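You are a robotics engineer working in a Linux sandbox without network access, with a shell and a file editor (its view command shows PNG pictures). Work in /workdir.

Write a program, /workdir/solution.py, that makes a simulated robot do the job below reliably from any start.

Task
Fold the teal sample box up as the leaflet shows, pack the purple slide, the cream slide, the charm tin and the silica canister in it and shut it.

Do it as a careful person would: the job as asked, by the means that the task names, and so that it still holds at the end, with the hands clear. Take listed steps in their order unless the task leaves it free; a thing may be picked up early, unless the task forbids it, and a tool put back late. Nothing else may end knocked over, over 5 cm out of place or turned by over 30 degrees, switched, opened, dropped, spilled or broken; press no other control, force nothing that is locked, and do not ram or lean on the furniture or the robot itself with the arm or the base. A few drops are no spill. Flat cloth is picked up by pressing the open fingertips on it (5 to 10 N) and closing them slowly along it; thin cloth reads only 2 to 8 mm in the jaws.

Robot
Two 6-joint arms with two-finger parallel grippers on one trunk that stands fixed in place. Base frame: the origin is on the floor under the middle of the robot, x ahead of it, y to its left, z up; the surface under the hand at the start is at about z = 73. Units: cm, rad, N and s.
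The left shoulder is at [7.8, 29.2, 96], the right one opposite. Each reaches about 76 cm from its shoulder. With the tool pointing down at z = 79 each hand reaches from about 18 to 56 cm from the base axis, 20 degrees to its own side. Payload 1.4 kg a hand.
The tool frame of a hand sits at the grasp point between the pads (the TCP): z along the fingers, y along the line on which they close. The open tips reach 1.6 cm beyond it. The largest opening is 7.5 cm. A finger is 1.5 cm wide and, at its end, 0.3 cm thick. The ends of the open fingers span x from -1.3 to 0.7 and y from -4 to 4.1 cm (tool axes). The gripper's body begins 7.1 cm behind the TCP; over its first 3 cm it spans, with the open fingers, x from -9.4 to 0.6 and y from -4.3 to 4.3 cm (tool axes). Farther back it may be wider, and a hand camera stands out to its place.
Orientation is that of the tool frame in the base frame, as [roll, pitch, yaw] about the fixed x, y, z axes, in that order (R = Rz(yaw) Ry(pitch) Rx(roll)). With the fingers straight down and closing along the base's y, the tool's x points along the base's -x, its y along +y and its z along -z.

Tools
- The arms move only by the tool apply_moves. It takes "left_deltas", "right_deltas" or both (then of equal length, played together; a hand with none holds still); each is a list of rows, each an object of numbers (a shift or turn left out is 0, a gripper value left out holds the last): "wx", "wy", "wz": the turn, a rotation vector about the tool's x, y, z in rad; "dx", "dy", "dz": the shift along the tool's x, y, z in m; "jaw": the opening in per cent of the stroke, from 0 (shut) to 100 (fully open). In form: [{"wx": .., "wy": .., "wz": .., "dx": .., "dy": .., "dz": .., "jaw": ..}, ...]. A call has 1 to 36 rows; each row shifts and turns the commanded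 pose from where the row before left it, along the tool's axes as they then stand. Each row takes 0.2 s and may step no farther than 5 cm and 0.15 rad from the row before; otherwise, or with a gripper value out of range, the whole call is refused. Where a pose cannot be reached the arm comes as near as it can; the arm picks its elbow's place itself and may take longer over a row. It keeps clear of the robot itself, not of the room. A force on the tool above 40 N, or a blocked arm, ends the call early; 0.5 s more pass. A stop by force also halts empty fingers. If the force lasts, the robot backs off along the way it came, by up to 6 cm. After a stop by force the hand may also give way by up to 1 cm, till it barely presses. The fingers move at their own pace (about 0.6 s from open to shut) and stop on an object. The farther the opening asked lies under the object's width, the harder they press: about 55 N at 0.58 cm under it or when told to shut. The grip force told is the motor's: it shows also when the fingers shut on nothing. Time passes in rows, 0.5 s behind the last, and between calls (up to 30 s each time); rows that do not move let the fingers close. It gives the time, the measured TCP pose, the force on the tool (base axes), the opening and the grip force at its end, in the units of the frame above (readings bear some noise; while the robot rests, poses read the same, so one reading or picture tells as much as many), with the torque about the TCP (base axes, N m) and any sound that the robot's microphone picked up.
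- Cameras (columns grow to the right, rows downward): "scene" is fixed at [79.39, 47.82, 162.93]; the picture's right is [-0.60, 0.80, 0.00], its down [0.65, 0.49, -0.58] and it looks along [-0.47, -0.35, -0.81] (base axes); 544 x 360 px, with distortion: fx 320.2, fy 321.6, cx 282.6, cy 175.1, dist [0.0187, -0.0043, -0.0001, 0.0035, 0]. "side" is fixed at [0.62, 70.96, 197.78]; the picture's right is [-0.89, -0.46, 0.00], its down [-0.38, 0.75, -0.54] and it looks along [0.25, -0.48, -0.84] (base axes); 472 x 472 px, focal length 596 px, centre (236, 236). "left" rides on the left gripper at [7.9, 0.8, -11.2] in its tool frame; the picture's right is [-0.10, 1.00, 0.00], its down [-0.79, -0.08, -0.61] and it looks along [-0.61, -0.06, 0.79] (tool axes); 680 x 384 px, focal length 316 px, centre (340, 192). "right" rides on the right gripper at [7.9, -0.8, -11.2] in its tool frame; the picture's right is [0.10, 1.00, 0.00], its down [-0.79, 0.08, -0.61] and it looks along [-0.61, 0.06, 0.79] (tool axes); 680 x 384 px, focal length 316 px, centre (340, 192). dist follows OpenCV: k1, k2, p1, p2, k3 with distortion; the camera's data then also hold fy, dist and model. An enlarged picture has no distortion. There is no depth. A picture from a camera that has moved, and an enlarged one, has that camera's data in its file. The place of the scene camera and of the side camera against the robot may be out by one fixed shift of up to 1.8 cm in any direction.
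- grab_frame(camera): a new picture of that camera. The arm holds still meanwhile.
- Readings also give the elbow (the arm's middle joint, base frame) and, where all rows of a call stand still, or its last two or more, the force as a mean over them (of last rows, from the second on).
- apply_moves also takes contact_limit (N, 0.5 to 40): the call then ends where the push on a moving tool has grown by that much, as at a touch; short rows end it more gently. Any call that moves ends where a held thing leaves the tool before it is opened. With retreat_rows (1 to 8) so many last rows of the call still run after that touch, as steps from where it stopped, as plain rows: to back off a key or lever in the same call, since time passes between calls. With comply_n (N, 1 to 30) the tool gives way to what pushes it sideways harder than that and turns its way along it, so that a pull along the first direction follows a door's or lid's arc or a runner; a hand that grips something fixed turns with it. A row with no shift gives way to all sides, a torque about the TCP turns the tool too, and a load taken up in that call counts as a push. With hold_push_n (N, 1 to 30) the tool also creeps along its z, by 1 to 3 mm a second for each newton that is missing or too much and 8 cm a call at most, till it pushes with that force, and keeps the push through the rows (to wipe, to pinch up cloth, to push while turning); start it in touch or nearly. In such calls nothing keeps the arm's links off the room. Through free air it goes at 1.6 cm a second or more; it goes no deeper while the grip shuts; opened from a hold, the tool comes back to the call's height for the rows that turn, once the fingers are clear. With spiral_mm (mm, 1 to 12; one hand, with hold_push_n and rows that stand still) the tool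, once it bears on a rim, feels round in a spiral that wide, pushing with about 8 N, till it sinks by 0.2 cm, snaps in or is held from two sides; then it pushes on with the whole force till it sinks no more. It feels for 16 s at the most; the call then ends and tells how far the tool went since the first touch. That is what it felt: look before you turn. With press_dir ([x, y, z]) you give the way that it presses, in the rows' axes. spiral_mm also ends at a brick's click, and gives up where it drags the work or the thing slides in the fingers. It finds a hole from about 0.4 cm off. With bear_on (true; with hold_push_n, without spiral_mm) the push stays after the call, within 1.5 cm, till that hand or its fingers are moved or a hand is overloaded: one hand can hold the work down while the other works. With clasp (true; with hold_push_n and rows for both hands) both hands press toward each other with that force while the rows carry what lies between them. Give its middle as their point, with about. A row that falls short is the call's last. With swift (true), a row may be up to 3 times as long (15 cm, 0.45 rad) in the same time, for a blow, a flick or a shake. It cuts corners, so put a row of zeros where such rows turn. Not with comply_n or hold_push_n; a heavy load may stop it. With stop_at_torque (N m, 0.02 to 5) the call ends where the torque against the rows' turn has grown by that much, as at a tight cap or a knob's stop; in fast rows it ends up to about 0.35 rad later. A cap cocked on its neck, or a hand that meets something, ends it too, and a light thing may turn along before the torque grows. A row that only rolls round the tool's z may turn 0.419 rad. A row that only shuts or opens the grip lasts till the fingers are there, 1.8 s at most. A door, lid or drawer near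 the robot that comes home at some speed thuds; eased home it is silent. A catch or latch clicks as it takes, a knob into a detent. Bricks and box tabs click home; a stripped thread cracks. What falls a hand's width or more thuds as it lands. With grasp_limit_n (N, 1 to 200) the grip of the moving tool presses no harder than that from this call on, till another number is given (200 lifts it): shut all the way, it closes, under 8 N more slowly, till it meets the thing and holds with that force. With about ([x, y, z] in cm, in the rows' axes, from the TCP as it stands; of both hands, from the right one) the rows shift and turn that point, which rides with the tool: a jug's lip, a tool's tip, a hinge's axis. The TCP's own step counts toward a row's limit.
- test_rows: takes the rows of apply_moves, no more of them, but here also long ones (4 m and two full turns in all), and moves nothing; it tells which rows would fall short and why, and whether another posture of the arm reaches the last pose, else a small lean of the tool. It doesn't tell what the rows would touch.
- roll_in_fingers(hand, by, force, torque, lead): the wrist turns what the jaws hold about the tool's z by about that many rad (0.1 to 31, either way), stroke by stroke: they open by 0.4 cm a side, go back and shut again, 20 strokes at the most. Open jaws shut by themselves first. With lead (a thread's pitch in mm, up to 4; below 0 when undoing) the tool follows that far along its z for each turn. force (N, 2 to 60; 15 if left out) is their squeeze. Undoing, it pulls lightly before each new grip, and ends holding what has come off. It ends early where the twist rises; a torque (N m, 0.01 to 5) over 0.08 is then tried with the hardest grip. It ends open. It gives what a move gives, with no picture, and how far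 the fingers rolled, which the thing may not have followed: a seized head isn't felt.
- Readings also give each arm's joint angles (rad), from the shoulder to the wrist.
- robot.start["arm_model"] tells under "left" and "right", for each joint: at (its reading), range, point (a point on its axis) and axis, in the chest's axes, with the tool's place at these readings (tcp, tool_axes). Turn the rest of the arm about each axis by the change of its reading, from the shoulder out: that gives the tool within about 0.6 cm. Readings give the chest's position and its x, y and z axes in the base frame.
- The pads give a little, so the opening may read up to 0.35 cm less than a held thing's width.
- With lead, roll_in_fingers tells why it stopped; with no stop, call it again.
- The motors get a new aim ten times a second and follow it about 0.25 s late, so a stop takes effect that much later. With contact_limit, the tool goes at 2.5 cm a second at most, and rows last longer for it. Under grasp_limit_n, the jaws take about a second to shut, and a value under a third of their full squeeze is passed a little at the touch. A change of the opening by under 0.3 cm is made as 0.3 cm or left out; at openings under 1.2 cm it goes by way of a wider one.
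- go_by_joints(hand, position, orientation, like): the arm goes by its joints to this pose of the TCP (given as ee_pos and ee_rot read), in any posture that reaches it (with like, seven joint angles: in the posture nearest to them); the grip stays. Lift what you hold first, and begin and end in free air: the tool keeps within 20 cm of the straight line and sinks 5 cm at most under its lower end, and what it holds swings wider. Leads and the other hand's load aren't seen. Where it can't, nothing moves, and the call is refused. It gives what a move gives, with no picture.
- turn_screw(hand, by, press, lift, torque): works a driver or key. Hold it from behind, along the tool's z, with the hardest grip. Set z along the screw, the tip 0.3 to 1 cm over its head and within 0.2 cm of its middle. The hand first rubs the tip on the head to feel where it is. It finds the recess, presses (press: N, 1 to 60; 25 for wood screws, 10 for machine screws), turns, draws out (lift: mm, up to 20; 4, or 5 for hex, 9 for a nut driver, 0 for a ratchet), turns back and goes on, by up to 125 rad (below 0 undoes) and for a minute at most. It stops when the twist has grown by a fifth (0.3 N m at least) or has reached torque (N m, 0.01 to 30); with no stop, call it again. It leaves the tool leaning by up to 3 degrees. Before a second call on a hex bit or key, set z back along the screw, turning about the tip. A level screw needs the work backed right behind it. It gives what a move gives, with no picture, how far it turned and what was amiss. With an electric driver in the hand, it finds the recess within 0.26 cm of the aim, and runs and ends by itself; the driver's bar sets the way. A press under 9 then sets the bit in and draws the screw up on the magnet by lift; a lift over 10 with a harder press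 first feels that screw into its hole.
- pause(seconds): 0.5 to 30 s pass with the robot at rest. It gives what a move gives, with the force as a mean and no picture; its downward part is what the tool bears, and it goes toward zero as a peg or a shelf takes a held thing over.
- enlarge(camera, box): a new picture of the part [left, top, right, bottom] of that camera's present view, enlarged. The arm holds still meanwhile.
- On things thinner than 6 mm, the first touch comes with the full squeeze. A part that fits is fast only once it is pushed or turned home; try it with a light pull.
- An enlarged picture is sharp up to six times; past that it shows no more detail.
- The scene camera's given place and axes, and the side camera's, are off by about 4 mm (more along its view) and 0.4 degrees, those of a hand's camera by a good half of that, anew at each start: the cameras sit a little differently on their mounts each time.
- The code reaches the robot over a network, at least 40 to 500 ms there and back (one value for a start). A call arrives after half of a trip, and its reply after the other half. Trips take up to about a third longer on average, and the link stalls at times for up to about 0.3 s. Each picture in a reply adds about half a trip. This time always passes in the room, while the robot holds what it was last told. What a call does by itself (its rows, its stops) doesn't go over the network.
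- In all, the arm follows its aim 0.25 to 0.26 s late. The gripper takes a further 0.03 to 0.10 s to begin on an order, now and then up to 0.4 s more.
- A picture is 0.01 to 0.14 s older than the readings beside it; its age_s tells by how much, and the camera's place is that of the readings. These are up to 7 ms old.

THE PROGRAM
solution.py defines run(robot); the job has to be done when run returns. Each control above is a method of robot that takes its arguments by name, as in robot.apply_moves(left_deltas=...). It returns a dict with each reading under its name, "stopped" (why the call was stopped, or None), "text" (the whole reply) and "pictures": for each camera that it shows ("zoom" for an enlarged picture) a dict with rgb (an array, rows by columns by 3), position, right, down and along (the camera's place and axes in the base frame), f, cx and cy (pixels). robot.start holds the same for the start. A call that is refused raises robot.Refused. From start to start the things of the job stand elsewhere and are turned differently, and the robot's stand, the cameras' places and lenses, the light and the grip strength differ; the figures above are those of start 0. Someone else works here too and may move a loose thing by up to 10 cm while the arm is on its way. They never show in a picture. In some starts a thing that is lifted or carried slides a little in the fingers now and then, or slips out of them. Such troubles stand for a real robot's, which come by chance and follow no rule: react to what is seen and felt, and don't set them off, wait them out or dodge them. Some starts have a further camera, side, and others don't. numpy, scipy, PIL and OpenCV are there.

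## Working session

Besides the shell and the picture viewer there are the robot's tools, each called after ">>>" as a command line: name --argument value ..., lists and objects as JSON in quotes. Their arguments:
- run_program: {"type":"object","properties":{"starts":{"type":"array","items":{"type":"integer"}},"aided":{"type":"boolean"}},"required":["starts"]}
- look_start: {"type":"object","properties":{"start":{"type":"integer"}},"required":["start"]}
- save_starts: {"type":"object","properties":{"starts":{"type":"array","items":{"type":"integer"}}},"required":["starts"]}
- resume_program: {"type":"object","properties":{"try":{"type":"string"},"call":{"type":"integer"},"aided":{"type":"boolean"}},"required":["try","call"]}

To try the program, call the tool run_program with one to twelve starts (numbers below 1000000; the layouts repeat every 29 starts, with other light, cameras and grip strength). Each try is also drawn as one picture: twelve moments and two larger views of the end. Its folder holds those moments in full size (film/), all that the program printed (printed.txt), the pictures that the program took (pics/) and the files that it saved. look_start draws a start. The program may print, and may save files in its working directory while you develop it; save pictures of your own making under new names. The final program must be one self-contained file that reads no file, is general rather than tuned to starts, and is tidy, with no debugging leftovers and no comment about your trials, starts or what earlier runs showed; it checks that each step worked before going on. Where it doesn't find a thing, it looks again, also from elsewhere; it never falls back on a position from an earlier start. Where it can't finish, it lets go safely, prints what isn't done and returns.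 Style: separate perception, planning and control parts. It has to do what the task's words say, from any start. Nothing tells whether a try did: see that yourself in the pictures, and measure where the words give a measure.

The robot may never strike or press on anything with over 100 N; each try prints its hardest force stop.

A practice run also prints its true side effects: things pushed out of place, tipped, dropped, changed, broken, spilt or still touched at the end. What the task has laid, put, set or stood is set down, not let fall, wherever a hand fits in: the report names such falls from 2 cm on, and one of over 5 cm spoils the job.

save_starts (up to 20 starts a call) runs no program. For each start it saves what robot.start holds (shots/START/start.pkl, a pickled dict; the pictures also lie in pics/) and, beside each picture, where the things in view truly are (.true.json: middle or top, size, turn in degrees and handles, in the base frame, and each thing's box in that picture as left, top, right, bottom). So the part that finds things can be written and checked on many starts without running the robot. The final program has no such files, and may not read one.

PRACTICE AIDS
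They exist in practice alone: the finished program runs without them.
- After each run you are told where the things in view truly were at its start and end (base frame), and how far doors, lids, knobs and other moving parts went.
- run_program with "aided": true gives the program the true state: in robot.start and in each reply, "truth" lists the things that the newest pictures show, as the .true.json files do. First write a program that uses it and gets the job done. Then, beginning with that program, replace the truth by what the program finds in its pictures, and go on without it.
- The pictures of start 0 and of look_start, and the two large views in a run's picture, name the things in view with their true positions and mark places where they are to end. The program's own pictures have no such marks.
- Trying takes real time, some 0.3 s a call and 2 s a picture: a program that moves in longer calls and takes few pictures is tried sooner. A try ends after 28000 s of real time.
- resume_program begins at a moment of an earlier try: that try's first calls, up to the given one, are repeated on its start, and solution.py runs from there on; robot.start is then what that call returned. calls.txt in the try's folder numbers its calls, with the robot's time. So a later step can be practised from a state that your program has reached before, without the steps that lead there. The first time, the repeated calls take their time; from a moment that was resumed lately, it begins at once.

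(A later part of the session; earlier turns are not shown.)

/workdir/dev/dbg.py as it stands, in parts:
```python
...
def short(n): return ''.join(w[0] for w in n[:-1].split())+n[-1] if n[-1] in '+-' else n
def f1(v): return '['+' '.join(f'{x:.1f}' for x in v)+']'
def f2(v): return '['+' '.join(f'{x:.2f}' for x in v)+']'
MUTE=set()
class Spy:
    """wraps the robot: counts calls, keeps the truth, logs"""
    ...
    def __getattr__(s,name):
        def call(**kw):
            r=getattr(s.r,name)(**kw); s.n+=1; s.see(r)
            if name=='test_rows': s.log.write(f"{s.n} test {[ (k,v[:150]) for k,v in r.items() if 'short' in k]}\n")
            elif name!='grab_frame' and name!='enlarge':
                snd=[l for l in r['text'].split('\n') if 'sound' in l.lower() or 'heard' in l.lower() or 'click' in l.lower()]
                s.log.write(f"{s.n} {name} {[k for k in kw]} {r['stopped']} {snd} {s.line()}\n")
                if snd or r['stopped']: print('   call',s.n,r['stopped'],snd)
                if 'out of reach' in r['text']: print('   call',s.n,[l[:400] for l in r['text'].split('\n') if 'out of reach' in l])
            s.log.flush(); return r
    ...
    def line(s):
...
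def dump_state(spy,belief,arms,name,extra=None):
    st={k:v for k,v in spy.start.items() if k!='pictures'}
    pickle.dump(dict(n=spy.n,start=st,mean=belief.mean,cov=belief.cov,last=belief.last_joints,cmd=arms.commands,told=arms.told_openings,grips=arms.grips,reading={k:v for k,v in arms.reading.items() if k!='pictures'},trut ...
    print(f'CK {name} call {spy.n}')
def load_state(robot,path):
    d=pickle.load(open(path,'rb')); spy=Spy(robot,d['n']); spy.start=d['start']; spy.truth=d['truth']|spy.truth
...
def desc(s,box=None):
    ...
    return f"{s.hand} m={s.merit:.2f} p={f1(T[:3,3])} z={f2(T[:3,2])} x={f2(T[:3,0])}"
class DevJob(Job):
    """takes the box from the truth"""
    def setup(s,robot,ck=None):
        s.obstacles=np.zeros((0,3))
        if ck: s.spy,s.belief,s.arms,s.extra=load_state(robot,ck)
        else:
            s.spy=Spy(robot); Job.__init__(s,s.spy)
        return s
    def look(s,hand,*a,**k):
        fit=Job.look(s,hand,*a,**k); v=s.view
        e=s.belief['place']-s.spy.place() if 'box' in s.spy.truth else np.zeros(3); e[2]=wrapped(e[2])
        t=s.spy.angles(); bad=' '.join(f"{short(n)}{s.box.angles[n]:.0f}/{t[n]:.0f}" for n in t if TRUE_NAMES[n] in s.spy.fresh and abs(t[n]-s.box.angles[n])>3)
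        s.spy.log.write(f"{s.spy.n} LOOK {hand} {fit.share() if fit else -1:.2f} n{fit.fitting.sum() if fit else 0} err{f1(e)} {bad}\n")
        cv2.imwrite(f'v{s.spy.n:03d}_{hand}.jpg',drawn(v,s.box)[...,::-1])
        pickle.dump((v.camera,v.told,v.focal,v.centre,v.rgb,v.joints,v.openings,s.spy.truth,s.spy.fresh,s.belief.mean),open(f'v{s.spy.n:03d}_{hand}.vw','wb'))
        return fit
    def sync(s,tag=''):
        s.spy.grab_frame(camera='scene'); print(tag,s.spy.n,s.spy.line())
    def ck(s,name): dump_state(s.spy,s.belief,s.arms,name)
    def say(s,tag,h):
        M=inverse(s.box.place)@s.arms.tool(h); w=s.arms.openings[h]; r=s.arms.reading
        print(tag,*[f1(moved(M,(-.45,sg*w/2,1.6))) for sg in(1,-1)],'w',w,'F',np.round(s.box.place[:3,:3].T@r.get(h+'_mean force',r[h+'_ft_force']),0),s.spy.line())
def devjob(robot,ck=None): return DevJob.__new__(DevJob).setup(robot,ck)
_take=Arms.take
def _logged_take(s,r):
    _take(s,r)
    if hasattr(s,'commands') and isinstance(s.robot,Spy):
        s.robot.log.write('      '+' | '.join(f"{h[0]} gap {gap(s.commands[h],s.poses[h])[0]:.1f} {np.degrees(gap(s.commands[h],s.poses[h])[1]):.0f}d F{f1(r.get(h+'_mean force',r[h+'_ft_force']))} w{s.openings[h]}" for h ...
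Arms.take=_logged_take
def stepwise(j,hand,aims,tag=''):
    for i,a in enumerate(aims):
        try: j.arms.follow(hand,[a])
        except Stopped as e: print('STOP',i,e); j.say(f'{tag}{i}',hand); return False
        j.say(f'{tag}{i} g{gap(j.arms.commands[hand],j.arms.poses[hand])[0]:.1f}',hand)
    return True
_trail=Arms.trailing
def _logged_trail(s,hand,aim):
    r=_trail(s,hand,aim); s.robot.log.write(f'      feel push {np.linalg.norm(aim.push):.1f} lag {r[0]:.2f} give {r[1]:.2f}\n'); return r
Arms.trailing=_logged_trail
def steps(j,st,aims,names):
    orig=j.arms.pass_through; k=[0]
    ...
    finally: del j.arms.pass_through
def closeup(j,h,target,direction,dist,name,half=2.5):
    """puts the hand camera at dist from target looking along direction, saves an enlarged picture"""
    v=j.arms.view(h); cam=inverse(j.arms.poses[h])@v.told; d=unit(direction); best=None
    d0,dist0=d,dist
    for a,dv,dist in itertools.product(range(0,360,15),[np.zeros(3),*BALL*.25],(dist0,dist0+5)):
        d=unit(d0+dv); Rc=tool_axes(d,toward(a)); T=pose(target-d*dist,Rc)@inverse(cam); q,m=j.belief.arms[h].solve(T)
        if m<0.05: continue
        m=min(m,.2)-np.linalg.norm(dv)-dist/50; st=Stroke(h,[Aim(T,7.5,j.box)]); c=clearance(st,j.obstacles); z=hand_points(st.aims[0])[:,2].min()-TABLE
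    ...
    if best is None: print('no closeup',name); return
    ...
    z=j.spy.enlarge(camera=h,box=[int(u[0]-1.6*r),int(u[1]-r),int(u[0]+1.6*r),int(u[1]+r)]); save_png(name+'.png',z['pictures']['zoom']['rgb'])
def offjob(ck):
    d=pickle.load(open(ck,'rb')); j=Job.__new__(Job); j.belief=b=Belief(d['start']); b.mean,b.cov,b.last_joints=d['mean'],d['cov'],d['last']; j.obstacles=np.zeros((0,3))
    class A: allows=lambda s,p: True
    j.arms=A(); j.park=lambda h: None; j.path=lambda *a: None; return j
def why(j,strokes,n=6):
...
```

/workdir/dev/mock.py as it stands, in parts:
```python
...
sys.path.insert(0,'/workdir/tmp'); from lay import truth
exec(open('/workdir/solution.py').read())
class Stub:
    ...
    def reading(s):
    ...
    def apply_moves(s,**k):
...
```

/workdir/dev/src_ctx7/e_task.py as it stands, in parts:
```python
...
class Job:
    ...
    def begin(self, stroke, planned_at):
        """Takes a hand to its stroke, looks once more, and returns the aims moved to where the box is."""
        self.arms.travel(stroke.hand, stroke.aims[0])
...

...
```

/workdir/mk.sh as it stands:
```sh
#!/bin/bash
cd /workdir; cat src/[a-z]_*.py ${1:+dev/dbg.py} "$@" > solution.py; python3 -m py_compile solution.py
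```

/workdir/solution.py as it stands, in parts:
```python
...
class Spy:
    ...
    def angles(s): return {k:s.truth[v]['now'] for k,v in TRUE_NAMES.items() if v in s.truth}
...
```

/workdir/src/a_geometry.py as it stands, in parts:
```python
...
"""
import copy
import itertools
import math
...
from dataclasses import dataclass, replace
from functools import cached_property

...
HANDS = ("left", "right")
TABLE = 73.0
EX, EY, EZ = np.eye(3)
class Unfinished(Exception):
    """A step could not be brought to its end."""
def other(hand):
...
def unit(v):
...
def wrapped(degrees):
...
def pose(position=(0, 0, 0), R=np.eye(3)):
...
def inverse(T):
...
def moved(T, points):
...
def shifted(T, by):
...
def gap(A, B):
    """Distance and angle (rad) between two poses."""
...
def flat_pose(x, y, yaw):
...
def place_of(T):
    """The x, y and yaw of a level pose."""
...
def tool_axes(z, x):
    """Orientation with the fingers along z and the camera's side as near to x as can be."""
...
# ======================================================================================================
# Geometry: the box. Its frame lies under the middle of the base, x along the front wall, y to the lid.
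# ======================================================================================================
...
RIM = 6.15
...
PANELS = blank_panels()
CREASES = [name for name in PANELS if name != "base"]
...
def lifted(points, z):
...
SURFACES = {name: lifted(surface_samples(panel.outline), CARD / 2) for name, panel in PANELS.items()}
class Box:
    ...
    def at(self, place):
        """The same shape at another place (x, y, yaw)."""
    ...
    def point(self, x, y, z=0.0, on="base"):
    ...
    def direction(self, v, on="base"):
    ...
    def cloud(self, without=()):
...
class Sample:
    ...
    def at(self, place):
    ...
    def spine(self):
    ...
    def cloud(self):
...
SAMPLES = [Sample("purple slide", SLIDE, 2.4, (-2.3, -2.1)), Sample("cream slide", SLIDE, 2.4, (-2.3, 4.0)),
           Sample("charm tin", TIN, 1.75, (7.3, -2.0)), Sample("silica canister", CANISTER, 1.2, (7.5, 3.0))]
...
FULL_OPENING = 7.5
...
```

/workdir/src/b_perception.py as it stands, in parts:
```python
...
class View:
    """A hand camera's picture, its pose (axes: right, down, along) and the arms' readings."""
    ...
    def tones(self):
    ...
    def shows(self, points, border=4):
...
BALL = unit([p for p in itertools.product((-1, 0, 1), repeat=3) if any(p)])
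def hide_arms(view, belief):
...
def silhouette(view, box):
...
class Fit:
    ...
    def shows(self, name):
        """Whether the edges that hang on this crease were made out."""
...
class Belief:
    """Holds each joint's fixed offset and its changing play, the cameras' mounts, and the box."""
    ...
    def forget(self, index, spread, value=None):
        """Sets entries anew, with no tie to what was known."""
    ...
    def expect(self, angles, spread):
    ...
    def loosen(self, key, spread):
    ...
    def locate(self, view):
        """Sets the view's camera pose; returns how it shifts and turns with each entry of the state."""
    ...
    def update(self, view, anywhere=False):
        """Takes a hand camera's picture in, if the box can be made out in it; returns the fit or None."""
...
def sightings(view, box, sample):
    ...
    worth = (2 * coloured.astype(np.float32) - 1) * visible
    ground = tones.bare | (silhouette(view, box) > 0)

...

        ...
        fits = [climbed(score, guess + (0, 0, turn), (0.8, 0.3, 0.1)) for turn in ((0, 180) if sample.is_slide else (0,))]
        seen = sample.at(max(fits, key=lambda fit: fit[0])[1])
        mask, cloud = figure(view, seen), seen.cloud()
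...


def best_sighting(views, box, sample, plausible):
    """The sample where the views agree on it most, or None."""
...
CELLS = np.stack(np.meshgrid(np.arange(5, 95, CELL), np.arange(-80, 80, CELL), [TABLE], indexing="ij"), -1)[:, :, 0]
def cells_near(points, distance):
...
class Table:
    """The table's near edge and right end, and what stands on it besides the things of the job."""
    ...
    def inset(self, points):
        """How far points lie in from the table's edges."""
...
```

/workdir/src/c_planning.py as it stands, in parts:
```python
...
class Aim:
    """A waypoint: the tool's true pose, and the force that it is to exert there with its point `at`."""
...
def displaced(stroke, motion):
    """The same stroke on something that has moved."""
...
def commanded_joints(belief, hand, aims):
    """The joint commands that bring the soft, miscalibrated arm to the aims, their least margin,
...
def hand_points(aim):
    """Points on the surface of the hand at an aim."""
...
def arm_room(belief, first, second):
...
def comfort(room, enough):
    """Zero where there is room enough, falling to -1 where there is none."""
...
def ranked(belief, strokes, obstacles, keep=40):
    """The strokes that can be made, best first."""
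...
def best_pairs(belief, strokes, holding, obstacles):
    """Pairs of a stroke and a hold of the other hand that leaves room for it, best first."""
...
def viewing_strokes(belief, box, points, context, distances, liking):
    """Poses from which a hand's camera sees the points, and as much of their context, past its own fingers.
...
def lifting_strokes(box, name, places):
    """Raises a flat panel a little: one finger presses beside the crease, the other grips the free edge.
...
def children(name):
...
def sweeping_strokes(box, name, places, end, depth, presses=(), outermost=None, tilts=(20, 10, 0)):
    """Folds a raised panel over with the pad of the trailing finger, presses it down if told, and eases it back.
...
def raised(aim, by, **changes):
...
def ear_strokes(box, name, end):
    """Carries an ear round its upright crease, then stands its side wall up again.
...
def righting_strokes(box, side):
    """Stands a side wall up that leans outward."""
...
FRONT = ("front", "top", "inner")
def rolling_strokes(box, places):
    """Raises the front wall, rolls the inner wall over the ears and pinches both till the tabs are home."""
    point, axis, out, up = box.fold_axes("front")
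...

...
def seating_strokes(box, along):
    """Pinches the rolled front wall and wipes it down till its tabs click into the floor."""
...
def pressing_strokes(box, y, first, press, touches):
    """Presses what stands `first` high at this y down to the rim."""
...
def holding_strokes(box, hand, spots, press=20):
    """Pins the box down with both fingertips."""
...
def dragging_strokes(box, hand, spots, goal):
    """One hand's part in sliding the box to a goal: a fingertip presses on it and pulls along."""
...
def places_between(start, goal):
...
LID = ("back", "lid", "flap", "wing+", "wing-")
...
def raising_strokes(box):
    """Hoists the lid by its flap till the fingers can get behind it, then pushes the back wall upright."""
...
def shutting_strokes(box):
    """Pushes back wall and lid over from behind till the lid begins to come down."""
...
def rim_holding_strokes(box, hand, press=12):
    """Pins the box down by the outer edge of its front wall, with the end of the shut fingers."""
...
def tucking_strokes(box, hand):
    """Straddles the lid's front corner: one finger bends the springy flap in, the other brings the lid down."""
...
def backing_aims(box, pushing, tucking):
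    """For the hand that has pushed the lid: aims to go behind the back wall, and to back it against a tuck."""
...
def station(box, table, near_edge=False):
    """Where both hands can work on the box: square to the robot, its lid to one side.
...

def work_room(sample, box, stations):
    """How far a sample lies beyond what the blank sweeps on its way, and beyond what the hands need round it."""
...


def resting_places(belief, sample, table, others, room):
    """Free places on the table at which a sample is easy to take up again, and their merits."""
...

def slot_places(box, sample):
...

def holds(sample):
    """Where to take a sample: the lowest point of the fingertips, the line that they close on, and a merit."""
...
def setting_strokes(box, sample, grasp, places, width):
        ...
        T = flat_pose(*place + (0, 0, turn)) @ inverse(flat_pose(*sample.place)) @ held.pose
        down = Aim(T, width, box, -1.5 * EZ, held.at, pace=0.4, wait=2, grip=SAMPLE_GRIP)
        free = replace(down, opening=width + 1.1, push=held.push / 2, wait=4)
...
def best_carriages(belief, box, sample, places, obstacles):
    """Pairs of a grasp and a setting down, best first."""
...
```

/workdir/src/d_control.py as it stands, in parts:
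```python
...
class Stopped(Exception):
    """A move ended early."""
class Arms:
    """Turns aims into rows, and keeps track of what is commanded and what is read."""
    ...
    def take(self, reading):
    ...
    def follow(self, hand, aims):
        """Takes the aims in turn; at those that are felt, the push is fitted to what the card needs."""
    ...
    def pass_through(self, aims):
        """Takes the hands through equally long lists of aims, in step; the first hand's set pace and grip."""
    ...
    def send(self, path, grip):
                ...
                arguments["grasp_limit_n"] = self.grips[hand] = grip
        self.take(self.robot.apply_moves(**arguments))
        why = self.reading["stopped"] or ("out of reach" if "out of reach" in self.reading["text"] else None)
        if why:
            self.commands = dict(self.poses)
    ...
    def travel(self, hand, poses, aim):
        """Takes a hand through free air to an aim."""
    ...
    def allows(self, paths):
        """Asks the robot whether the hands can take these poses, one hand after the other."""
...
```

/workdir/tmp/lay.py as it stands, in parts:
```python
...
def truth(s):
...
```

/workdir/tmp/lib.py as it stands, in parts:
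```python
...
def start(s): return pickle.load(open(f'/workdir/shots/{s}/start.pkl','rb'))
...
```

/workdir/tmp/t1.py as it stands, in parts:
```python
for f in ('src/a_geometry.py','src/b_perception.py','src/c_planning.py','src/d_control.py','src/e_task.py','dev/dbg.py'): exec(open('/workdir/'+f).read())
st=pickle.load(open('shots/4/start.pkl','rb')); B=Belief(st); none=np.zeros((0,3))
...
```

```bash
cd /workdir && cat > src/e_worker.py <<'EOF'


# ======================================================================================================
# Control: strokes made with an eye on the box and the samples
# ======================================================================================================

SIDES = dict(zip(HANDS, (1, -1)))
PARKED = {hand: pose((30, 36 * s, 98), tool_axes(-EZ, -EX)) for hand, s in SIDES.items()}
OVERLOOKS = [((30, 14, 102), (0.15, 0, -1), (-1, 0, 0)), ((44, 16, 104), (0.45, -0.35, -1), (0.3, 1, 0)),
             ((36, 8, 90), (0.2, -0.3, -1), (-1, -0.6, 0)), ((46, 26, 104), (0.5, 0.2, -1), (-0.2, -1, 0)),
             ((50, 34, 98), (0.4, 0, -1), (-1, 0, 0)), ((30, 36, 98), (0, 0, -1), (-1, 0, 0))]
PATCHES = lifted(list(itertools.product((68, 52, 36), (-10, -30, -50, 10, 30, 50))), TABLE)


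class Unreachable(Unfinished):
    """No stroke of the kind can be made."""


class Worker:
    def __init__(self, robot):
        self.belief = Belief(robot.start)
        self.arms = Arms(robot, self.belief)
        self.view = self.table = None
        self.samples = {}

    @property
    def box(self):
        return self.belief.box

    @property
    def obstacles(self):
        fixed = self.table.obstacles if self.table else np.zeros((0, 3))
        return np.vstack([fixed, *(sample.cloud() for sample in self.samples.values())])

    # Free air

    def route(self, hand, start, goal):
        idle = Aim(self.arms.tool(other(hand)), self.arms.openings[other(hand)])
        things = np.vstack([self.box.cloud(), self.obstacles, hand_points(idle)])
        return route(self.belief.arms[hand], start, goal, things, 7 if self.arms.carrying[hand] else 3)

    def go(self, hand, aim):
        self.arms.travel(hand, self.route(hand, self.arms.tool(hand), aim.pose), aim)

    def park(self, *hands):
        for hand in hands:
            if gap(self.arms.tool(hand), PARKED[hand])[0] > 3:
                self.go(hand, Aim(PARKED[hand], FULL_OPENING))

    def withdraw(self):
        """Lets go of any card and takes both hands away, the higher one first."""
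        for hand in sorted(HANDS, key=lambda hand: -self.arms.tool(hand)[2, 3]):
            tool, opening = self.arms.tool(hand), min(self.arms.openings[hand] + 1.2, FULL_OPENING)
            for aim in (Aim(tool, opening, wait=3), Aim(self.route(hand, tool, PARKED[hand])[0], opening)):
                with contextlib.suppress(Stopped):
                    self.arms.follow(hand, [aim])
            with contextlib.suppress(Stopped):
                self.park(hand)

    # Choosing strokes

    def path(self, strokes, most, back=True):
        """The poses of one hand's strokes, with the ways to them and back, thinned out."""
        hand = strokes[0].hand
        last, aims = self.arms.tool(hand), []
        for stroke in strokes:
            aims += [Aim(T, 0) for T in self.route(hand, last, stroke.aims[0].pose)[:-1]] + stroke.aims
            last = aims[-1].pose
        aims += [Aim(T, 0) for T in self.route(hand, last, PARKED[hand]) if back]
        poses = self.belief.arms[hand].tool(commanded_joints(self.belief, hand, aims)[0])
        return list(poses[np.unique(np.linspace(0, len(poses) - 1, most).round().astype(int))])

    def first_allowed(self, plans):
        """The first plan, a row of strokes for one hand, that the robot can follow with the other hand parked."""
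        for strokes in plans[:12]:
            self.park(other(strokes[0].hand))
            if self.arms.allows({strokes[0].hand: self.path(strokes, 34)}):
                return strokes
        raise Unreachable("a hand cannot get there")

    def choose(self, strokes):
        return self.first_allowed([[stroke] for stroke in ranked(self.belief, strokes, self.obstacles, 12)])[0]

    def choose_held(self, strokes, holding):
        self.park(*HANDS)
        for stroke, hold in itertools.islice(best_pairs(self.belief, strokes, holding, self.obstacles), 25):
            if self.arms.allows({hold.hand: self.path([hold], 8, False), stroke.hand: self.path([stroke], 28)}):
                return stroke, hold
        raise Unreachable("the two hands cannot get there together")

    # Making strokes

    def begin(self, stroke):
        """Takes a hand to its stroke, looks once more, and returns the aims moved to where the box is."""
        planned = stroke.aims[0].box.place
        self.go(stroke.hand, stroke.aims[0])
        self.look(stroke.hand)
        distance, angle = gap(planned, self.box.place)
        if distance > 3.5 or angle > 0.2:
            raise Stopped("the box has moved")
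        return displaced(stroke, self.box.place @ inverse(planned)).aims

    def make(self, strokes):
        stroke = self.choose(strokes)
        self.arms.follow(stroke.hand, self.begin(stroke))

    def make_held(self, strokes, spots, press=20):
        """Makes a stroke while the other hand pins the box down at one of the spots."""
        spots = [spot for spot in spots if self.table.inset(self.box.point(*spot)) > 2.5]
        stroke, hold = self.choose_held(strokes, lambda hand: holding_strokes(self.box, hand, spots, press))
        pinning = self.begin(hold)
        self.arms.follow(hold.hand, pinning)
        self.arms.follow(stroke.hand, self.begin(stroke))
        self.park(stroke.hand)
        self.arms.follow(hold.hand, pinning[-2::-1])

    # Looking

    def look(self, hand, anywhere=False):
        self.view = self.arms.view(hand)
        return self.belief.update(self.view, anywhere)

    def look_at(self, points, distances, liking, earlier):
        """Looks at some points from a side that is not among the earlier ones, and adds it to these."""
        def merits(lines):
            return liking(lines) - sum(2 * np.exp(8 * (lines @ line - 1)) for line in earlier)

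        stroke = self.choose(viewing_strokes(self.belief, self.box, points, self.box.cloud()[::25], distances, merits))
        self.go(stroke.hand, stroke.aims[0])
        fit = self.look(stroke.hand)
        earlier.append(unit(self.view.pose[:3, 3] - points.mean(0)))
        return fit

    def inspect(self, expected, *watched):
        """Finds out where the box lies and how far the creases are folded that a move should have bent.

        It looks from one side after another till the watched creases are made out, as expected or as before.
        """
        before, expected, watched, earlier = self.box.angles, dict(expected), list(watched), []
        for guess in (expected, expected, before, expected, before, expected):
            self.belief.loosen("place", (1, 1, 3))
            for name in expected:
                self.belief.expect({name: guess[name]}, 5 + abs(expected[name] - before[name]) / 3)
            box, name = self.box, watched[0] if watched else "base"
            points, normal = moved(box.frames[name], SURFACES[name][::3]), box.direction(EZ, name) * bool(watched)
            fit = self.look_at(points, (22, 28), lambda lines: lines[:, 2] / 2 - 2 * (lines @ normal) ** 2, earlier)
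            for name in [name for name in watched if fit and fit.shows(name)]:
                watched.remove(name)
                del expected[name]
            if fit and not watched:
                return
        raise Unfinished("the box cannot be made out")

    def survey(self):
        """Finds the blank, learns the arms' errors from it, maps the table and finds the samples."""
        views, found = [], False
        for hand in HANDS * 2:
            if found and len(views) >= 2 * len(OVERLOOKS):
                break
            self.park(other(hand))
            for place, fingers, camera in np.array(OVERLOOKS) * (1, SIDES[hand], 1):
                self.go(hand, Aim(pose(place, tool_axes(fingers, camera)), FULL_OPENING))
                found = bool(self.look(hand, not found)) or found
                views.append(self.view)
        if not found:
            raise Unfinished("the box is not to be seen")
        for view in views:
            self.belief.locate(view)
        self.table = Table(views, self.box.cloud())
        for sample in SAMPLES:
            self.samples[sample.name] = self.sighted(views, sample) or self.search(sample, views)
        self.table = Table(views, np.vstack([thing.cloud() for thing in (self.box, *self.samples.values())]))

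    def sighted(self, views, sample):
        others = [known for name, known in self.samples.items() if name != sample.name]
        return best_sighting(views, self.box, sample, lambda seen: (
            self.table.inset(seen.spine()).min() > -5 and all(known.room(seen.spine()) > 0 for known in others)))

    def search(self, sample, views):
        """Looks for a sample where it was last, then further and further from there; adds the views taken."""
        patches, earlier = PATCHES[self.table.inset(PATCHES) > -5], []
        if sample.place is not None:
            last = sample.spine().mean(0)
            patches = [last] * 3 + sorted(patches, key=lambda patch: np.linalg.norm(patch - last))
        for i, patch in enumerate(patches):
            close = sample.place is not None and i < 2
            with contextlib.suppress(Unreachable):
                self.look_at(patch + BALL * (sample.radius + 4 * sample.is_slide if close else 9) * (1, 1, 0.3),
                             (20, 25) if close else (27, 32), lambda lines: 4 * lines[:, 2], earlier if close else [])
                views.append(self.view)
                if seen := self.sighted([self.view], sample):
                    return seen
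        raise Unfinished(f"the {sample.name} is not to be seen")

    def find(self, name):
        self.samples[name] = self.search(self.samples[name], [])
        return self.samples[name]

    # Moving things

    def drag(self, goal):
        """Slides the box to a place with a fingertip of each hand."""
        box, rows = self.box, (-17 if self.box.angles["front"] < 20 else -2, 22)
        ends = []
        for hand, y in zip(HANDS, rows if box.direction(EY)[1] < 0 else rows[::-1]):
            spots = [(x, y) for x in (0, 4, -4, 7, -7)
                     if min(self.table.inset(shape.point(x, y)) for shape in (box, box.at(goal))) > 2]
            ends.append(ranked(self.belief, dragging_strokes(box, hand, spots, goal), self.obstacles, 12))
        self.park(*HANDS)
        for pair in sorted(itertools.product(*ends), key=lambda pair: -pair[0].merit - pair[1].merit
                           - comfort(arm_room(self.belief, *pair), 7))[:12]:
            if self.arms.allows({stroke.hand: self.path([stroke], 18, False) for stroke in pair}):
                return self.arms.pass_through({stroke.hand: self.begin(stroke) for stroke in pair})
        raise Unreachable("the box cannot be slid")

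    def holds_something(self, hand):
        return 1.5 < self.arms.openings[hand] < FULL_OPENING - 0.8

    def carry(self, sample, places, into_box):
        """Takes a sample to one of the places, if it can; where it then is remains to be seen."""
        del self.samples[sample.name]
        try:
            grasp, setting = self.first_allowed(best_carriages(self.belief, self.box, sample, places, self.obstacles))
            self.go(grasp.hand, grasp.aims[0])
            self.look(grasp.hand)
            if unit(self.view.pose[:3, 3] - sample.spine().mean(0))[2] > 0.6:
                seen = self.sighted([self.view], sample)
                if not seen or np.linalg.norm(seen.spine() - sample.spine(), axis=1).max() > 2.5:
                    return
                grasp = displaced(grasp, flat_pose(*seen.place) @ inverse(flat_pose(*sample.place)))
            if self.take_up(grasp) and self.set_down(setting, into_box, grasp):
                sample = sample.at(place_of(setting.aims[2].pose @ inverse(grasp.aims[2].pose) @ flat_pose(*sample.place)))
        finally:
            self.arms.carrying = dict.fromkeys(HANDS, False)
            self.samples[sample.name] = sample

    def take_up(self, grasp):
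        self.arms.follow(grasp.hand, grasp.aims[:4])
        self.arms.carrying[grasp.hand] = self.holds_something(grasp.hand)
        if not self.arms.carrying[grasp.hand]:
            self.arms.follow(grasp.hand, grasp.aims[2::-1])
            return False
        with contextlib.suppress(Stopped):
            self.arms.follow(grasp.hand, grasp.aims[4:])
        return self.holds_something(grasp.hand)

    def set_down(self, setting, into_box, grasp):
        """Returns whether the sample got there. If its way is barred twice, it goes back to where it was taken."""
        hand = setting.hand
        for stroke in (setting, setting, replace(grasp, aims=grasp.aims[::-1])):
            with contextlib.suppress(Stopped):
                if into_box and stroke is setting:
                    aims = self.begin(stroke)
                else:
                    aims = stroke.aims
                    self.go(hand, aims[0])
                if self.holds_something(hand):
                    self.arms.follow(hand, aims)
                    return stroke is setting
            if not self.holds_something(hand) or self.arms.told_openings[hand] > 0:
                break
        raise Stopped("the sample has left the fingers")
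EOF
rm src/e_task.py; cat > src/f_task.py <<'EOF'


# ======================================================================================================
# The task
# ======================================================================================================

TRIES = 4
PIN_SPOTS = list(itertools.product((-4, 0, 4), (-17, -11, -5, 5, 11, 17)))


class Job(Worker):
    """The leaflet's steps. Each is repeated till a look shows that it has worked."""

    def repeat(self, what, done, move, expected, *watched):
        for _ in range(TRIES):
            if done(self.box.angles):
                return
            try:
                move()
            except Stopped:
                self.withdraw()
            self.inspect(expected, *watched)
        if not done(self.box.angles):
            raise Unfinished(what)

    def bring(self, near_edge=False):
        """Slides the box to where it can be worked on, unless it lies there."""
        goal = station(self.box, self.table, near_edge)

        def there(_):
            x, y, yaw = place_of(self.box.place) - goal
            return abs(x) < 1.3 and abs(y) < 3 and abs(wrapped(yaw)) < 5

        self.repeat("the box cannot be slid into reach", there, lambda: self.drag(goal), {})

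    def is_near(self, name):
        return self.box.direction(EX)[0] * PANELS[name].hinge[0] < 0

    def near_first(self, kind):
        return sorted((kind + "+", kind + "-"), key=self.is_near, reverse=True)

    def move_sample(self, name, places, done, into_box=False):
        for _ in range(TRIES + 1):
            sample = self.find(name)
            if done(sample):
                return
            try:
                self.carry(sample, places(sample), into_box)
            except Stopped:
                self.withdraw()
        if not done(self.find(name)):
            raise Unfinished(f"the {name} cannot be moved")

    def put_aside(self, name, room):
        """Sets a sample down within easy reach, where it has this room."""
        sample = self.find(name)
        others = np.vstack([self.table.obstacles, self.box.cloud()]
                           + [known.cloud() for known in self.samples.values() if known is not sample])
        places = resting_places(self.belief, sample, self.table, others, room)
        self.move_sample(name, lambda _: places, lambda seen: seen.distance(sample) > 2.5 and any(
            np.linalg.norm(seen.place[:2] - place[:2]) < 2.5 for _, place in places))

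    def make_room(self):
        room = work_zone(self.box, [station(self.box, self.table, near_edge) for near_edge in (True, False)])
        for name in list(self.samples):
            if room(self.samples[name]) < 0:
                self.put_aside(name, room)

    def lift(self, name, places, bent=None):
        """Raises a flat panel's free edge far enough for a finger to get under it."""
        bent = bent or [name]
        self.repeat(f"the {name} cannot be raised", lambda now: sum(now[crease] for crease in bent) > 6,
                    lambda: self.make(lifting_strokes(self.box, name, places)), dict.fromkeys(bent, 10 / len(bent)), name)

    def fold_sides(self):
        for side in self.near_first("side"):
            self.bring(self.is_near(side))
            self.lift(side, (-5, 0, 5))
            self.bring()
            self.repeat(f"the {side} wall does not stand", lambda now: now[side] > 83,
                        lambda: self.make_held(sweeping_strokes(self.box, side, (-4, 0, 4), 138, 1.2, (8, 14, 20, 26)), PIN_SPOTS),
                        {side: 87} | dict.fromkeys(children(side), -10), side)

    def right_sides(self):
        for side in ("side+", "side-"):
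            with contextlib.suppress(Unfinished):
                self.repeat("", lambda now: now[side] > 85,
                            lambda: self.make_held(righting_strokes(self.box, side), PIN_SPOTS), {side: 88}, side)

    def fold_ears(self):
        for ear in (name for name in CREASES if "ear" in name):
            side = PANELS[ear].parent
            self.bring()
            self.repeat(f"the {ear} does not stay in", lambda now: now[ear] > 87,
                        lambda: self.make_held(ear_strokes(self.box, ear, 174), PIN_SPOTS), {ear: 93, side: 85}, ear, side)
        self.right_sides()

    def fold_front(self):
        spots = [(x, y) for x, y in PIN_SPOTS if y > 0]
        self.bring()
        self.lift("inner", (-2, 0, 2), FRONT)
        self.repeat("the front wall does not rise", lambda now: now["front"] > 28, lambda: self.make_held(
            sweeping_strokes(self.box, "front", (-1, 0, 1), 92, 4.2, outermost="inner", tilts=(55, 50, 45)), spots),
            {"front": 44, "top": 11, "inner": 3, "side+": 84, "side-": 84}, "front", "side+", "side-")
        self.right_sides()
        self.arms.clicks = 0
        self.repeat("the inner wall does not stay rolled in", lambda now: now["front"] > 82 and now["top"] + now["inner"] > 160,
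                    lambda: self.make_held(rolling_strokes(self.box, (-1, 0, 1)), spots),
                    {"front": 89, "top": 72, "inner": 107}, "front")
        places = itertools.cycle((0, 4, -4))
        self.repeat("the tabs do not click home", lambda _: self.arms.clicks >= 2,
                    lambda: self.make(seating_strokes(self.box, next(places))), {})
        with contextlib.suppress(Stopped):
            self.make(pressing_strokes(self.box, -7.0, RIM + 0.3, 15, (*FRONT, "base")))
        self.belief.expect({"front": 90, "top": 84, "inner": 96}, 1)

    def fold_lid(self):
        spots = list(itertools.product((-5, 0, 5), (11, 16, 21)))
        for wing in self.near_first("wing"):
            self.bring(self.is_near(wing))
            self.lift(wing, (-1, 0, 1))
            self.bring()
            self.repeat(f"the {wing} does not stand", lambda now: now[wing] > 89,
                        lambda: self.make_held(sweeping_strokes(self.box, wing, (-1, 0, 1), 172, 1.4), spots), {wing: 94}, wing)
        self.bring()
        self.lift("flap", (-3, 0, 3))
        floor = list(itertools.product((-4, 0, 4), (-4, -2, 0)))
        self.repeat("the flap does not stay bent", lambda now: now["flap"] > 36,
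                    lambda: self.make_held(sweeping_strokes(self.box, "flap", (-3, 0, 3), 92, 1.4), floor, 12), {"flap": 47}, "flap")
        self.bring()
        self.repeat("the back wall does not rise", lambda now: now["back"] > 24,
                    lambda: self.make_held(raising_strokes(self.box), floor, 12), {"back": 35, "lid": 4, "flap": 49}, "back")

    def pack(self, name):
        def packed(sample):
            return is_packed(self.box, sample)

        for last in (False, True):
            try:
                return self.move_sample(name, lambda sample: slot_places(self.box, sample), packed, True)
            except Unreachable:
                if last:
                    raise
                self.put_aside(name, lambda sample: sample.room(self.box.cloud()) - 6)

    def tuck(self):
        """One hand pushes the lid half way over and then backs the wall; the other guides the flap in."""
        stroke, hold = self.choose_held(shutting_strokes(self.box), lambda hand: rim_holding_strokes(self.box, hand))
        pusher, tucker = stroke.hand, hold.hand
        pinning = self.begin(hold)
        self.arms.follow(tucker, pinning)
        pushing = self.begin(stroke)
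        self.arms.follow(pusher, pushing)
        self.arms.follow(tucker, pinning[-2::-1])
        self.belief.expect({"back": 90}, 1.5)
        self.belief.expect({"lid": 55, "flap": self.box.angles["flap"]}, 4)

        tucks = ranked(self.belief, tucking_strokes(self.box, tucker), self.obstacles)
        tucks = [tuck for tuck in tucks if self.arms.allows({tucker: self.path([tuck], 30, False)})][:1]
        if not tucks:
            raise Unreachable("the flap cannot be reached")
        above = tucks[0].aims[0]
        self.go(tucker, replace(above, pose=shifted(above.pose, 10 * self.box.direction(-EY))))
        self.arms.follow(tucker, [replace(above, wait=2)])
        self.look(tucker)
        tucking = min(tucking_strokes(self.box, tucker), key=lambda tuck: np.dot(gap(tuck.aims[0].pose, above.pose), (1, 20))).aims
        going, backing = backing_aims(self.box, pushing[-1], tucking[3:])
        self.arms.follow(tucker, tucking[:3])
        self.arms.follow(pusher, going)
        self.arms.pass_through({tucker: tucking[3:], pusher: backing})
        self.arms.follow(pusher, [raised(backing[-1], 8)])

    def shut(self):
        self.samples.clear()
        self.repeat("the flap is not tucked in", lambda now: now["back"] + now["lid"] > 162, self.tuck,
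                    {"back": 87, "lid": 81, "flap": 93}, "lid")
        self.repeat("the lid is not down", lambda now: now["back"] + now["lid"] > 177, lambda: self.make(
            pressing_strokes(self.box, -3, self.box.point(0, 24, 0, "lid")[2] - TABLE, 10, (*LID, *FRONT))),
            {"back": 88, "lid": 93}, "lid")

    def steps(self):
        return [("finding the things", self.survey), ("making room", self.make_room),
                ("the side walls", self.fold_sides), ("the ears", self.fold_ears), ("the front wall", self.fold_front),
                ("the lid", self.fold_lid), *((f"packing the {s.name}", partial(self.pack, s.name)) for s in SAMPLES),
                ("shutting the box", self.shut)]


def run(robot):
    job = Job(robot)
    steps = job.steps()
    try:
        while steps:
            steps[0][1]()
            steps.pop(0)
        job.park(*HANDS)
        print("The box is folded, packed and shut.")
    except (Unfinished, Stopped) as trouble:
        job.withdraw()
        print(f"Stopped: {trouble}. Not done: {', '.join(name for name, _ in steps)}.")
EOF
python3 - <<'EOF'
p='src/a_geometry.py'; s=open(p).read()
s=s.replace("import copy\n","import contextlib\nimport copy\n").replace("from functools import cached_property","from functools import cached_property, partial")
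open(p,'w').write(s)
p='src/b_perception.py'; s=open(p).read()
s=s.replace("ground = tones.bare | (silhouette(view, box) > 0)","ground = tones.bare | (silhouette(view, box) > 0) & ~coloured")
s=s.replace("seen = sample.at(max(fits, key=lambda fit: fit[0])[1])","seen = sample.at(max(fits, key=lambda fit: fit[0])[1] * (1, 1, sample.is_slide))")
open(p,'w').write(s)
p='src/c_planning.py'; s=open(p).read()
old=s[s.index('def work_room'):s.index('def resting_places')]
s=s.replace(old,'''def work_zone(box, stations):
    """Gives how far a sample lies beyond what the blank sweeps on its way, and beyond what the hands need round it."""
    swept = np.vstack([box.at(place).cloud()[::4] for place in places_between(place_of(box.place), stations[0])])
    before = lifted(list(itertools.product((-3, 0, 3), (-22, -25, -28))), 0)
    worked = np.vstack([np.vstack([box.at(place).cloud()[::4], moved(flat_pose(*place), before)]) for place in stations])
    return lambda sample: min(sample.room(swept) - 1.5, sample.room(worked) - 4.5)


''')
s=s.replace('''def holds(sample):''','''def is_packed(box, sample):
    """Whether a sample lies in the box, clear of where wings and flap come down."""
    x, y, _ = moved(inverse(box.place), sample.spine()).T
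    return abs(x).max() + sample.radius < 10.1 and y.min() - sample.radius > -5.8 and y.max() + sample.radius < 7.6


def holds(sample):''')
s=s.replace("down = Aim(T, width, box, -1.5 * EZ","down = Aim(T, 0, box, -1.5 * EZ")
open(p,'w').write(s)
p='src/d_control.py'; s=open(p).read()
s=s.replace('''        self.take(self.robot.apply_moves(**arguments))
        why = self.reading["stopped"] or ("out of reach" if "out of reach" in self.reading["text"] else None)
''','''        self.take(self.robot.apply_moves(**arguments))
        why = self.reading["stopped"] or ("out of reach" if "out of reach" in self.reading["text"] else None)
''')
open(p,'w').write(s)
EOF
./mk.sh && wc -l solution.py
```

```text
2280 solution.py
```

```bash
cd /workdir && python3 - <<'EOF'
p='dev/dbg.py'; s=open(p).read()
old=s[s.index('class DevJob(Job):'):s.index('    def look(s,hand,*a,**k):')]
s=s.replace(old,'''class DevJob(Job):
    def setup(s,robot,ck=None):
        if ck:
            s.spy,s.belief,s.arms,extra=load_state(robot,ck); s.view=s.table=None; s.samples={}
            n=len(Belief(s.spy.start|{'pictures':robot.start.get('pictures')}).mean) if 0 else 53
            if extra:
                s.table=Table.__new__(Table); s.table.__dict__.update(extra['table'])
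                s.samples={x.name:x.at(extra['samples'][x.name]) for x in SAMPLES if x.name in extra['samples']}
                s.belief.cameras=extra['cameras']; s.arms.clicks=extra.get('clicks',0)
        else:
            s.spy=Spy(robot); Job.__init__(s,s.spy)
        s.tally=[]; return s
    def note(s,*a): s.spy.log.write(f"{s.spy.n} ## "+' '.join(map(str,a))+'\\n'); s.spy.log.flush()
    def repeat(s,what,done,move,expected,*watched):
        n=[0]
        def counted():
            n[0]+=1; s.note('TRY',what,watched,n[0])
            try: move()
            except Stopped as e: s.note('STOPPED',e); s.tally.append('!'+str(e)[:60]); raise
        try: Job.repeat(s,what,done,counted,expected,*watched)
        finally:
            if n[0]: s.tally.append((short(watched[0]) if watched else what.split()[1])+(f"={s.box.angles[watched[0]]:.0f}" if watched else '')+(f'x{n[0]}' if n[0]>1 else ''))
    def begin(s,stroke): s.note('BEGIN',desc(stroke,stroke.aims[0].box)); return Job.begin(s,stroke)
    def carry(s,sample,places,into_box):
        s.note('CARRY',sample.name,f1(sample.place),into_box); s.tally.append(sample.name[:4]+('>box' if into_box else '>table'))
        try: Job.carry(s,sample,places,into_box)
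        except Stopped as e: s.note('STOPPED',e); s.tally.append('!'+str(e)[:60]); raise
        except Unreachable as e: s.tally.append('(no way)'); raise
    def take_up(s,g):
        s.note('GRASP',desc(g)); r=Job.take_up(s,g); s.note('HELD',r,s.arms.openings[g.hand]); return r
    def sighted(s,views,sample):
        r=Job.sighted(s,views,sample); t=s.spy.truth.get(sample.name)
        s.note('SIGHT',sample.name,r and f1(r.place),t and f1([*t['centre'],t['yaw'],t['tilt']])); return r
    def items(s):
        B=inverse(flat_pose(*s.spy.place())) if 'box' in s.spy.truth else np.eye(4)
        return ' '.join(f"{x.name[:4]}{f1(moved(B,s.spy.truth[x.name]['centre']))}"+(f"t{s.spy.truth[x.name]['tilt']}" if s.spy.truth[x.name]['tilt'] else '') for x in SAMPLES if x.name in s.spy.truth)
    def play(s,a=0,b=99):
        for i,(name,step) in list(enumerate(s.steps()))[a:b]:
            t=time.time(); s.note('STEP',name); s.tally=[]
            try: step()
            except (Unfinished,Stopped) as e:
                print('FAIL',name,s.spy.n,e,*s.tally,s.spy.line()); s.withdraw(); return False
            except Exception: print('CRASH',name,s.spy.n,traceback.format_exc()[-900:]); return False
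            if s.tally or i==0: print(i,f'c{s.spy.n}',*s.tally,*([f1(place_of(s.table.frame))] if i==0 else []))
            s.ck(i)
        s.park(*HANDS); print('END',s.spy.line(),s.items()); return True
''')
s=s.replace("    def ck(s,name): dump_state(s.spy,s.belief,s.arms,name)","    def ck(s,name): dump_state(s.spy,s.belief,s.arms,name,dict(table=s.table.__dict__,samples={k:v.place for k,v in s.samples.items()},cameras=s.belief.cameras,clicks=s.arms.clicks) if s.table else None)")
s=s.replace("    print(f'CK {name} call {spy.n}')\n","    spy.log.write(f'{spy.n} CK {name}\\n')\n")
s=s.replace("st={k:v for k,v in spy.start.items() if k!='pictures'}","st=dict(spy.start); st['pictures']={h:{k:v for k,v in st['pictures'][h].items() if k!='rgb'} for h in HANDS}")
s=s.replace("            n=len(Belief(s.spy.start|{'pictures':robot.start.get('pictures')}).mean) if 0 else 53\n","")
s=s.replace("if snd or r['stopped']: print('   call',s.n,r['stopped'],snd)","if LOUD and (snd or r['stopped']): print('   call',s.n,r['stopped'],snd)")
s=s.replace("if 'out of reach' in r['text']: print(","if LOUD and 'out of reach' in r['text']: print(")
s=s.replace("MUTE=set()","MUTE=set(); LOUD=False")
s=s[:s.index('def closeup')]+s[s.index('def offjob'):]
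old=s[s.index('def offjob'):s.index('def why')]
s=s.replace(old,'''def offjob(ck):
    class R: start={}; Refused=Exception
    os.makedirs('/workdir/tmp/mock',exist_ok=True); ck=os.path.abspath(ck); here=os.getcwd(); os.chdir('/workdir/tmp/mock'); j=devjob(R(),ck); os.chdir(here); return j
''')
open(p,'w').write(s)
EOF
cat > dev/mock_more.py <<'EOF'
def m_survey(s):
    st=s.spy.start; s.belief.forget(s.belief.slots['place'],(.1,.1,.1),s.spy.place()); vs=[]
    for c,p in st['pictures'].items():
        if 'rgb' not in p: continue
        v=View(c,p,s.arms.joints,s.arms.openings); hide_arms(v,s.belief); vs.append(v)
    for x in SAMPLES:
        t=s.spy.truth[x.name]; s.samples[x.name]=x.at([*t['centre'][:2],t['yaw']*x.is_slide])
    s.table=Table(vs,np.vstack([t.cloud() for t in (s.box,*s.samples.values())]))
    s.table.free=CELLS[(s.table.inset(CELLS)>0)&~cells_near(s.table.obstacles,2)&(CELLS[...,1]<62)]
DevJob.survey=m_survey
DevJob.sighted=lambda s,views,sample: sample
_drag=Worker.drag
def m_drag(s,goal): _drag(s,goal); s.belief.forget(s.belief.slots['place'],(.1,.1,.1),goal)
DevJob.drag=m_drag
DevJob.holds_something=lambda s,h: s.arms.told_openings[h]==0
_seat=seating_strokes
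_make=Worker.make
def m_make(s,strokes): _make(s,strokes); s.arms.clicks=2
DevJob.make=m_make
DevJob.ck=lambda s,n: None
def m_note(s,*a):
    if a[0] in('BEGIN','GRASP'):
        m=float(a[1].split('m=')[1].split()[0])
        if m<-1.2: s.tally.append(f'[{m:.1f}]')
    s.spy.log.write(' '.join(map(str,a))+'\n')
DevJob.note=m_note
EOF
cat > dev/full.py <<'EOF'
def run(robot):
    devjob(robot).play()
EOF
./mk.sh dev/full.py && time python3 dev/mock.py 4
```

```text
0 c0 [18.6 -44.7 -0.5]
1 c18 char>table
2 c86 s+=10 s+=87 s-=10 s-=87
3 c198 fe+=93 be+=93 fe-=93 be-=93 s+=88 s-=88
4 c293 inner=3 front=44 s+=88 s-=88 front=89 tabs
5 c406 w+=10 w+=94 w-=10 w-=94 flap=10 flap=47 back=35
6 c422 purp>box
7 c438 crea>box
8 c455 char>box
9 c472 sili>box
10 c510 lid=81 lid=93
END [41.2 5.8 -179.0]  purp[11.4 -39.1 2.2] crea[-12.0 -39.4 2.2] char[14.8 31.0 1.1] sili[-1.1 42.6 1.5]
mock 4 rows 5448 60s
real	1m0.969s
user	1m0.941s
sys	0m0.108s
```

```bash
cd /workdir
cat > dev/mockall.sh <<'EOF'
#!/bin/bash
cd /workdir; cp solution.py tmp/sol_mock.py; rm -f tmp/m_*.txt
printf '%s\n' "$@" | OMP_NUM_THREADS=1 xargs -P 2 -I{} sh -c 'SOL=/workdir/tmp/sol_mock.py python3 dev/mock.py {} > tmp/m_{}.txt 2>&1'
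for n in "$@"; do echo "$n: $(cat tmp/m_$n.txt | sed -E 's/^[0-9]+ c[0-9]+ //; /^END/d; s/=[0-9]+//g; s/(purp|crea|char|sili)>box/\1/g' | tr '\n' ' ' | sed -E 's/ (s|w|fe|be)[+-]\b//g' | cut -c1-420)"; done
EOF
chmod +x dev/mockall.sh; sed -i "s#exec(open('/workdir/solution.py').read())#exec(open(os.environ.get('SOL','/workdir/solution.py')).read())#" dev/mock.py; (dev/mockall.sh $(seq 0 28) > tmp/mockall.txt 2>&1 &) ; sleep 1; echo ok
```

```text
ok
```

>>> run_program --starts '[4]' --aided true

```text
start 4: the program ran to its end; ended at 827 s after 347 calls; force stops 0; side effects: none; picture: runs/084_start4/film.png
truly, at the start (base frame, cm): teal sample box middle [41.2, 5.8, 73.1], turned -179.0 degrees; purple slide middle [29.1, 44.7, 75.2], turned -108.0 degrees; teal sample box inside top [41.2, 5.6, 73.3], turned -179.0 degrees; cream slide middle [52.5, 45.4, 75.2], turned 34.0 degrees; charm tin middle [26.9, -25.5, 74.1], turned 13.0 degrees; silica canister middle [43.0, -36.8, 74.5], turned 57.0 degrees; teal sample box inner wall middle [41.0, 22.9, 73.1], turned to -0.0 degrees (shut 90.0, open 0.0); teal sample box right front ear middle [27.5, 15.8, 73.1], turned to -0.0 degrees (shut 90.0, open 0.0); teal sample box wall top middle [41.0, 19.7, 73.1], turned to -0.0 degrees (shut 90.0, open 0.0); teal sample box front wall middle [41.1, 16.4, 73.1], turned to -0.0 degrees (shut 90.0, open 0.0); teal sample box right side middle [27.6, 5.6, 73.1], turned to 0.0 degrees (shut 90.0, open 0.0); teal sample box right back ear middle [27.8, -4.7, 73.1], turned to 0.0 degrees (shut 90.0, open 0.0); teal sample box right lid wing middle [29.1, -15.5, 73.1], turned to 0.0 degrees (shut 90.0, open 0.0); teal sample box left front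 ear middle [54.7, 16.2, 73.1], turned to -0.0 degrees (shut 90.0, open 0.0); teal sample box back wall middle [41.4, -4.8, 73.1], turned to -0.0 degrees (shut 90.0, open 0.0); teal sample box lid middle [41.5, -14.9, 73.1], turned to -0.0 degrees (shut 90.0, open 0.0)
truly, at the end (base frame, cm): teal sample box middle [43.6, 6.7, 73.2], turned 177.0 degrees; purple slide middle [29.1, 44.7, 75.2], turned -108.0 degrees; teal sample box inside top [43.6, 6.6, 73.3], turned 177.0 degrees; cream slide middle [52.5, 45.4, 75.2], turned 34.0 degrees; charm tin middle [27.0, -33.0, 74.1], turned 13.0 degrees; silica canister middle [43.0, -36.8, 74.5], turned 57.0 degrees; teal sample box inner wall middle [44.3, 23.9, 73.2], turned to 0.1 degrees (shut 90.0, open 0.0); teal sample box lid flap middle [42.2, -23.6, 73.2], turned to 0.1 degrees (shut 90.0, open 0.0); teal sample box right front ear middle [35.8, 14.4, 76.4], turned to 89.3 degrees (shut 90.0, open 0.0); teal sample box wall top middle [44.2, 20.6, 73.2], turned to -0.1 degrees (shut 90.0, open 0.0); teal sample box front wall middle [44.0, 17.3, 73.2], turned to -0.0 degrees (shut 90.0, open 0.0); teal sample box right lid wing middle [30.2, -13.8, 73.2], turned to 0.2 degrees (shut 90.0, open 0.0); teal sample box lid middle [42.6, -14.0, 73.1], turned to 0.0 degrees (shut 90.0, open 0.0); teal sample box right side middle [32.6, 7.2, 76.1], turned to 83.3 degrees (shut 90.0, open 0.0); teal sample box left front ear middle [55.4, 16.4, 76.0], turned to -11.1 degrees (shut 90.0, open 0.0); teal sample box left lid wing middle [55.1, -14.9, 73.2], turned to 0.2 degrees (shut 90.0, open 0.0)
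truly, parts that move: teal sample box inner wall turns from 90 (shut) to 0 (open) degrees: -0 at the start, -0 to 0.1 on the way, 0.1 at the end; teal sample box right front ear turns from 90 (shut) to 0 (open) degrees: -0 at the start, -7.5 to 158.1 on the way, 89.3 at the end; teal sample box wall top turns from 90 (shut) to 0 (open) degrees: -0 at the start, -0.1 to -0 on the way, -0.1 at the end; teal sample box front wall turns from 90 (shut) to 0 (open) degrees: -0 at the start, -0 to 0.1 on the way, -0 at the end; teal sample box right side turns from 90 (shut) to 0 (open) degrees: 0 at the start, 0 to 134.8 on the way, 83.3 at the end; teal sample box right back ear turns from 90 (shut) to 0 (open) degrees: 0 at the start, -7.7 to 164 on the way, 88.2 at the end; teal sample box right lid wing turns from 90 (shut) to 0 (open) degrees: 0 at the start, 0 to 0.2 on the way, 0.2 at the end; teal sample box left front ear turns from 90 (shut) to 0 (open) degrees: -0 at the start, -27.1 to -0 on the way, -11.1 at the end
0 c70 [17.9 -45.8 0.5]
1 c87 char>table
2 c198 s+=15 box s+=85 !stopped in row 20 (left hand): the arm was blocked (hand on  s-=7 boxx2 s-=88
FAIL the ears 342 the box cannot be slid into reach boxx2 fe+=91x2 be+=88 boxx4 [43.6 6.7 177.0] s+=83 s-=85 fe+=89 fe-=-11? be+=88 be-=-11
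```

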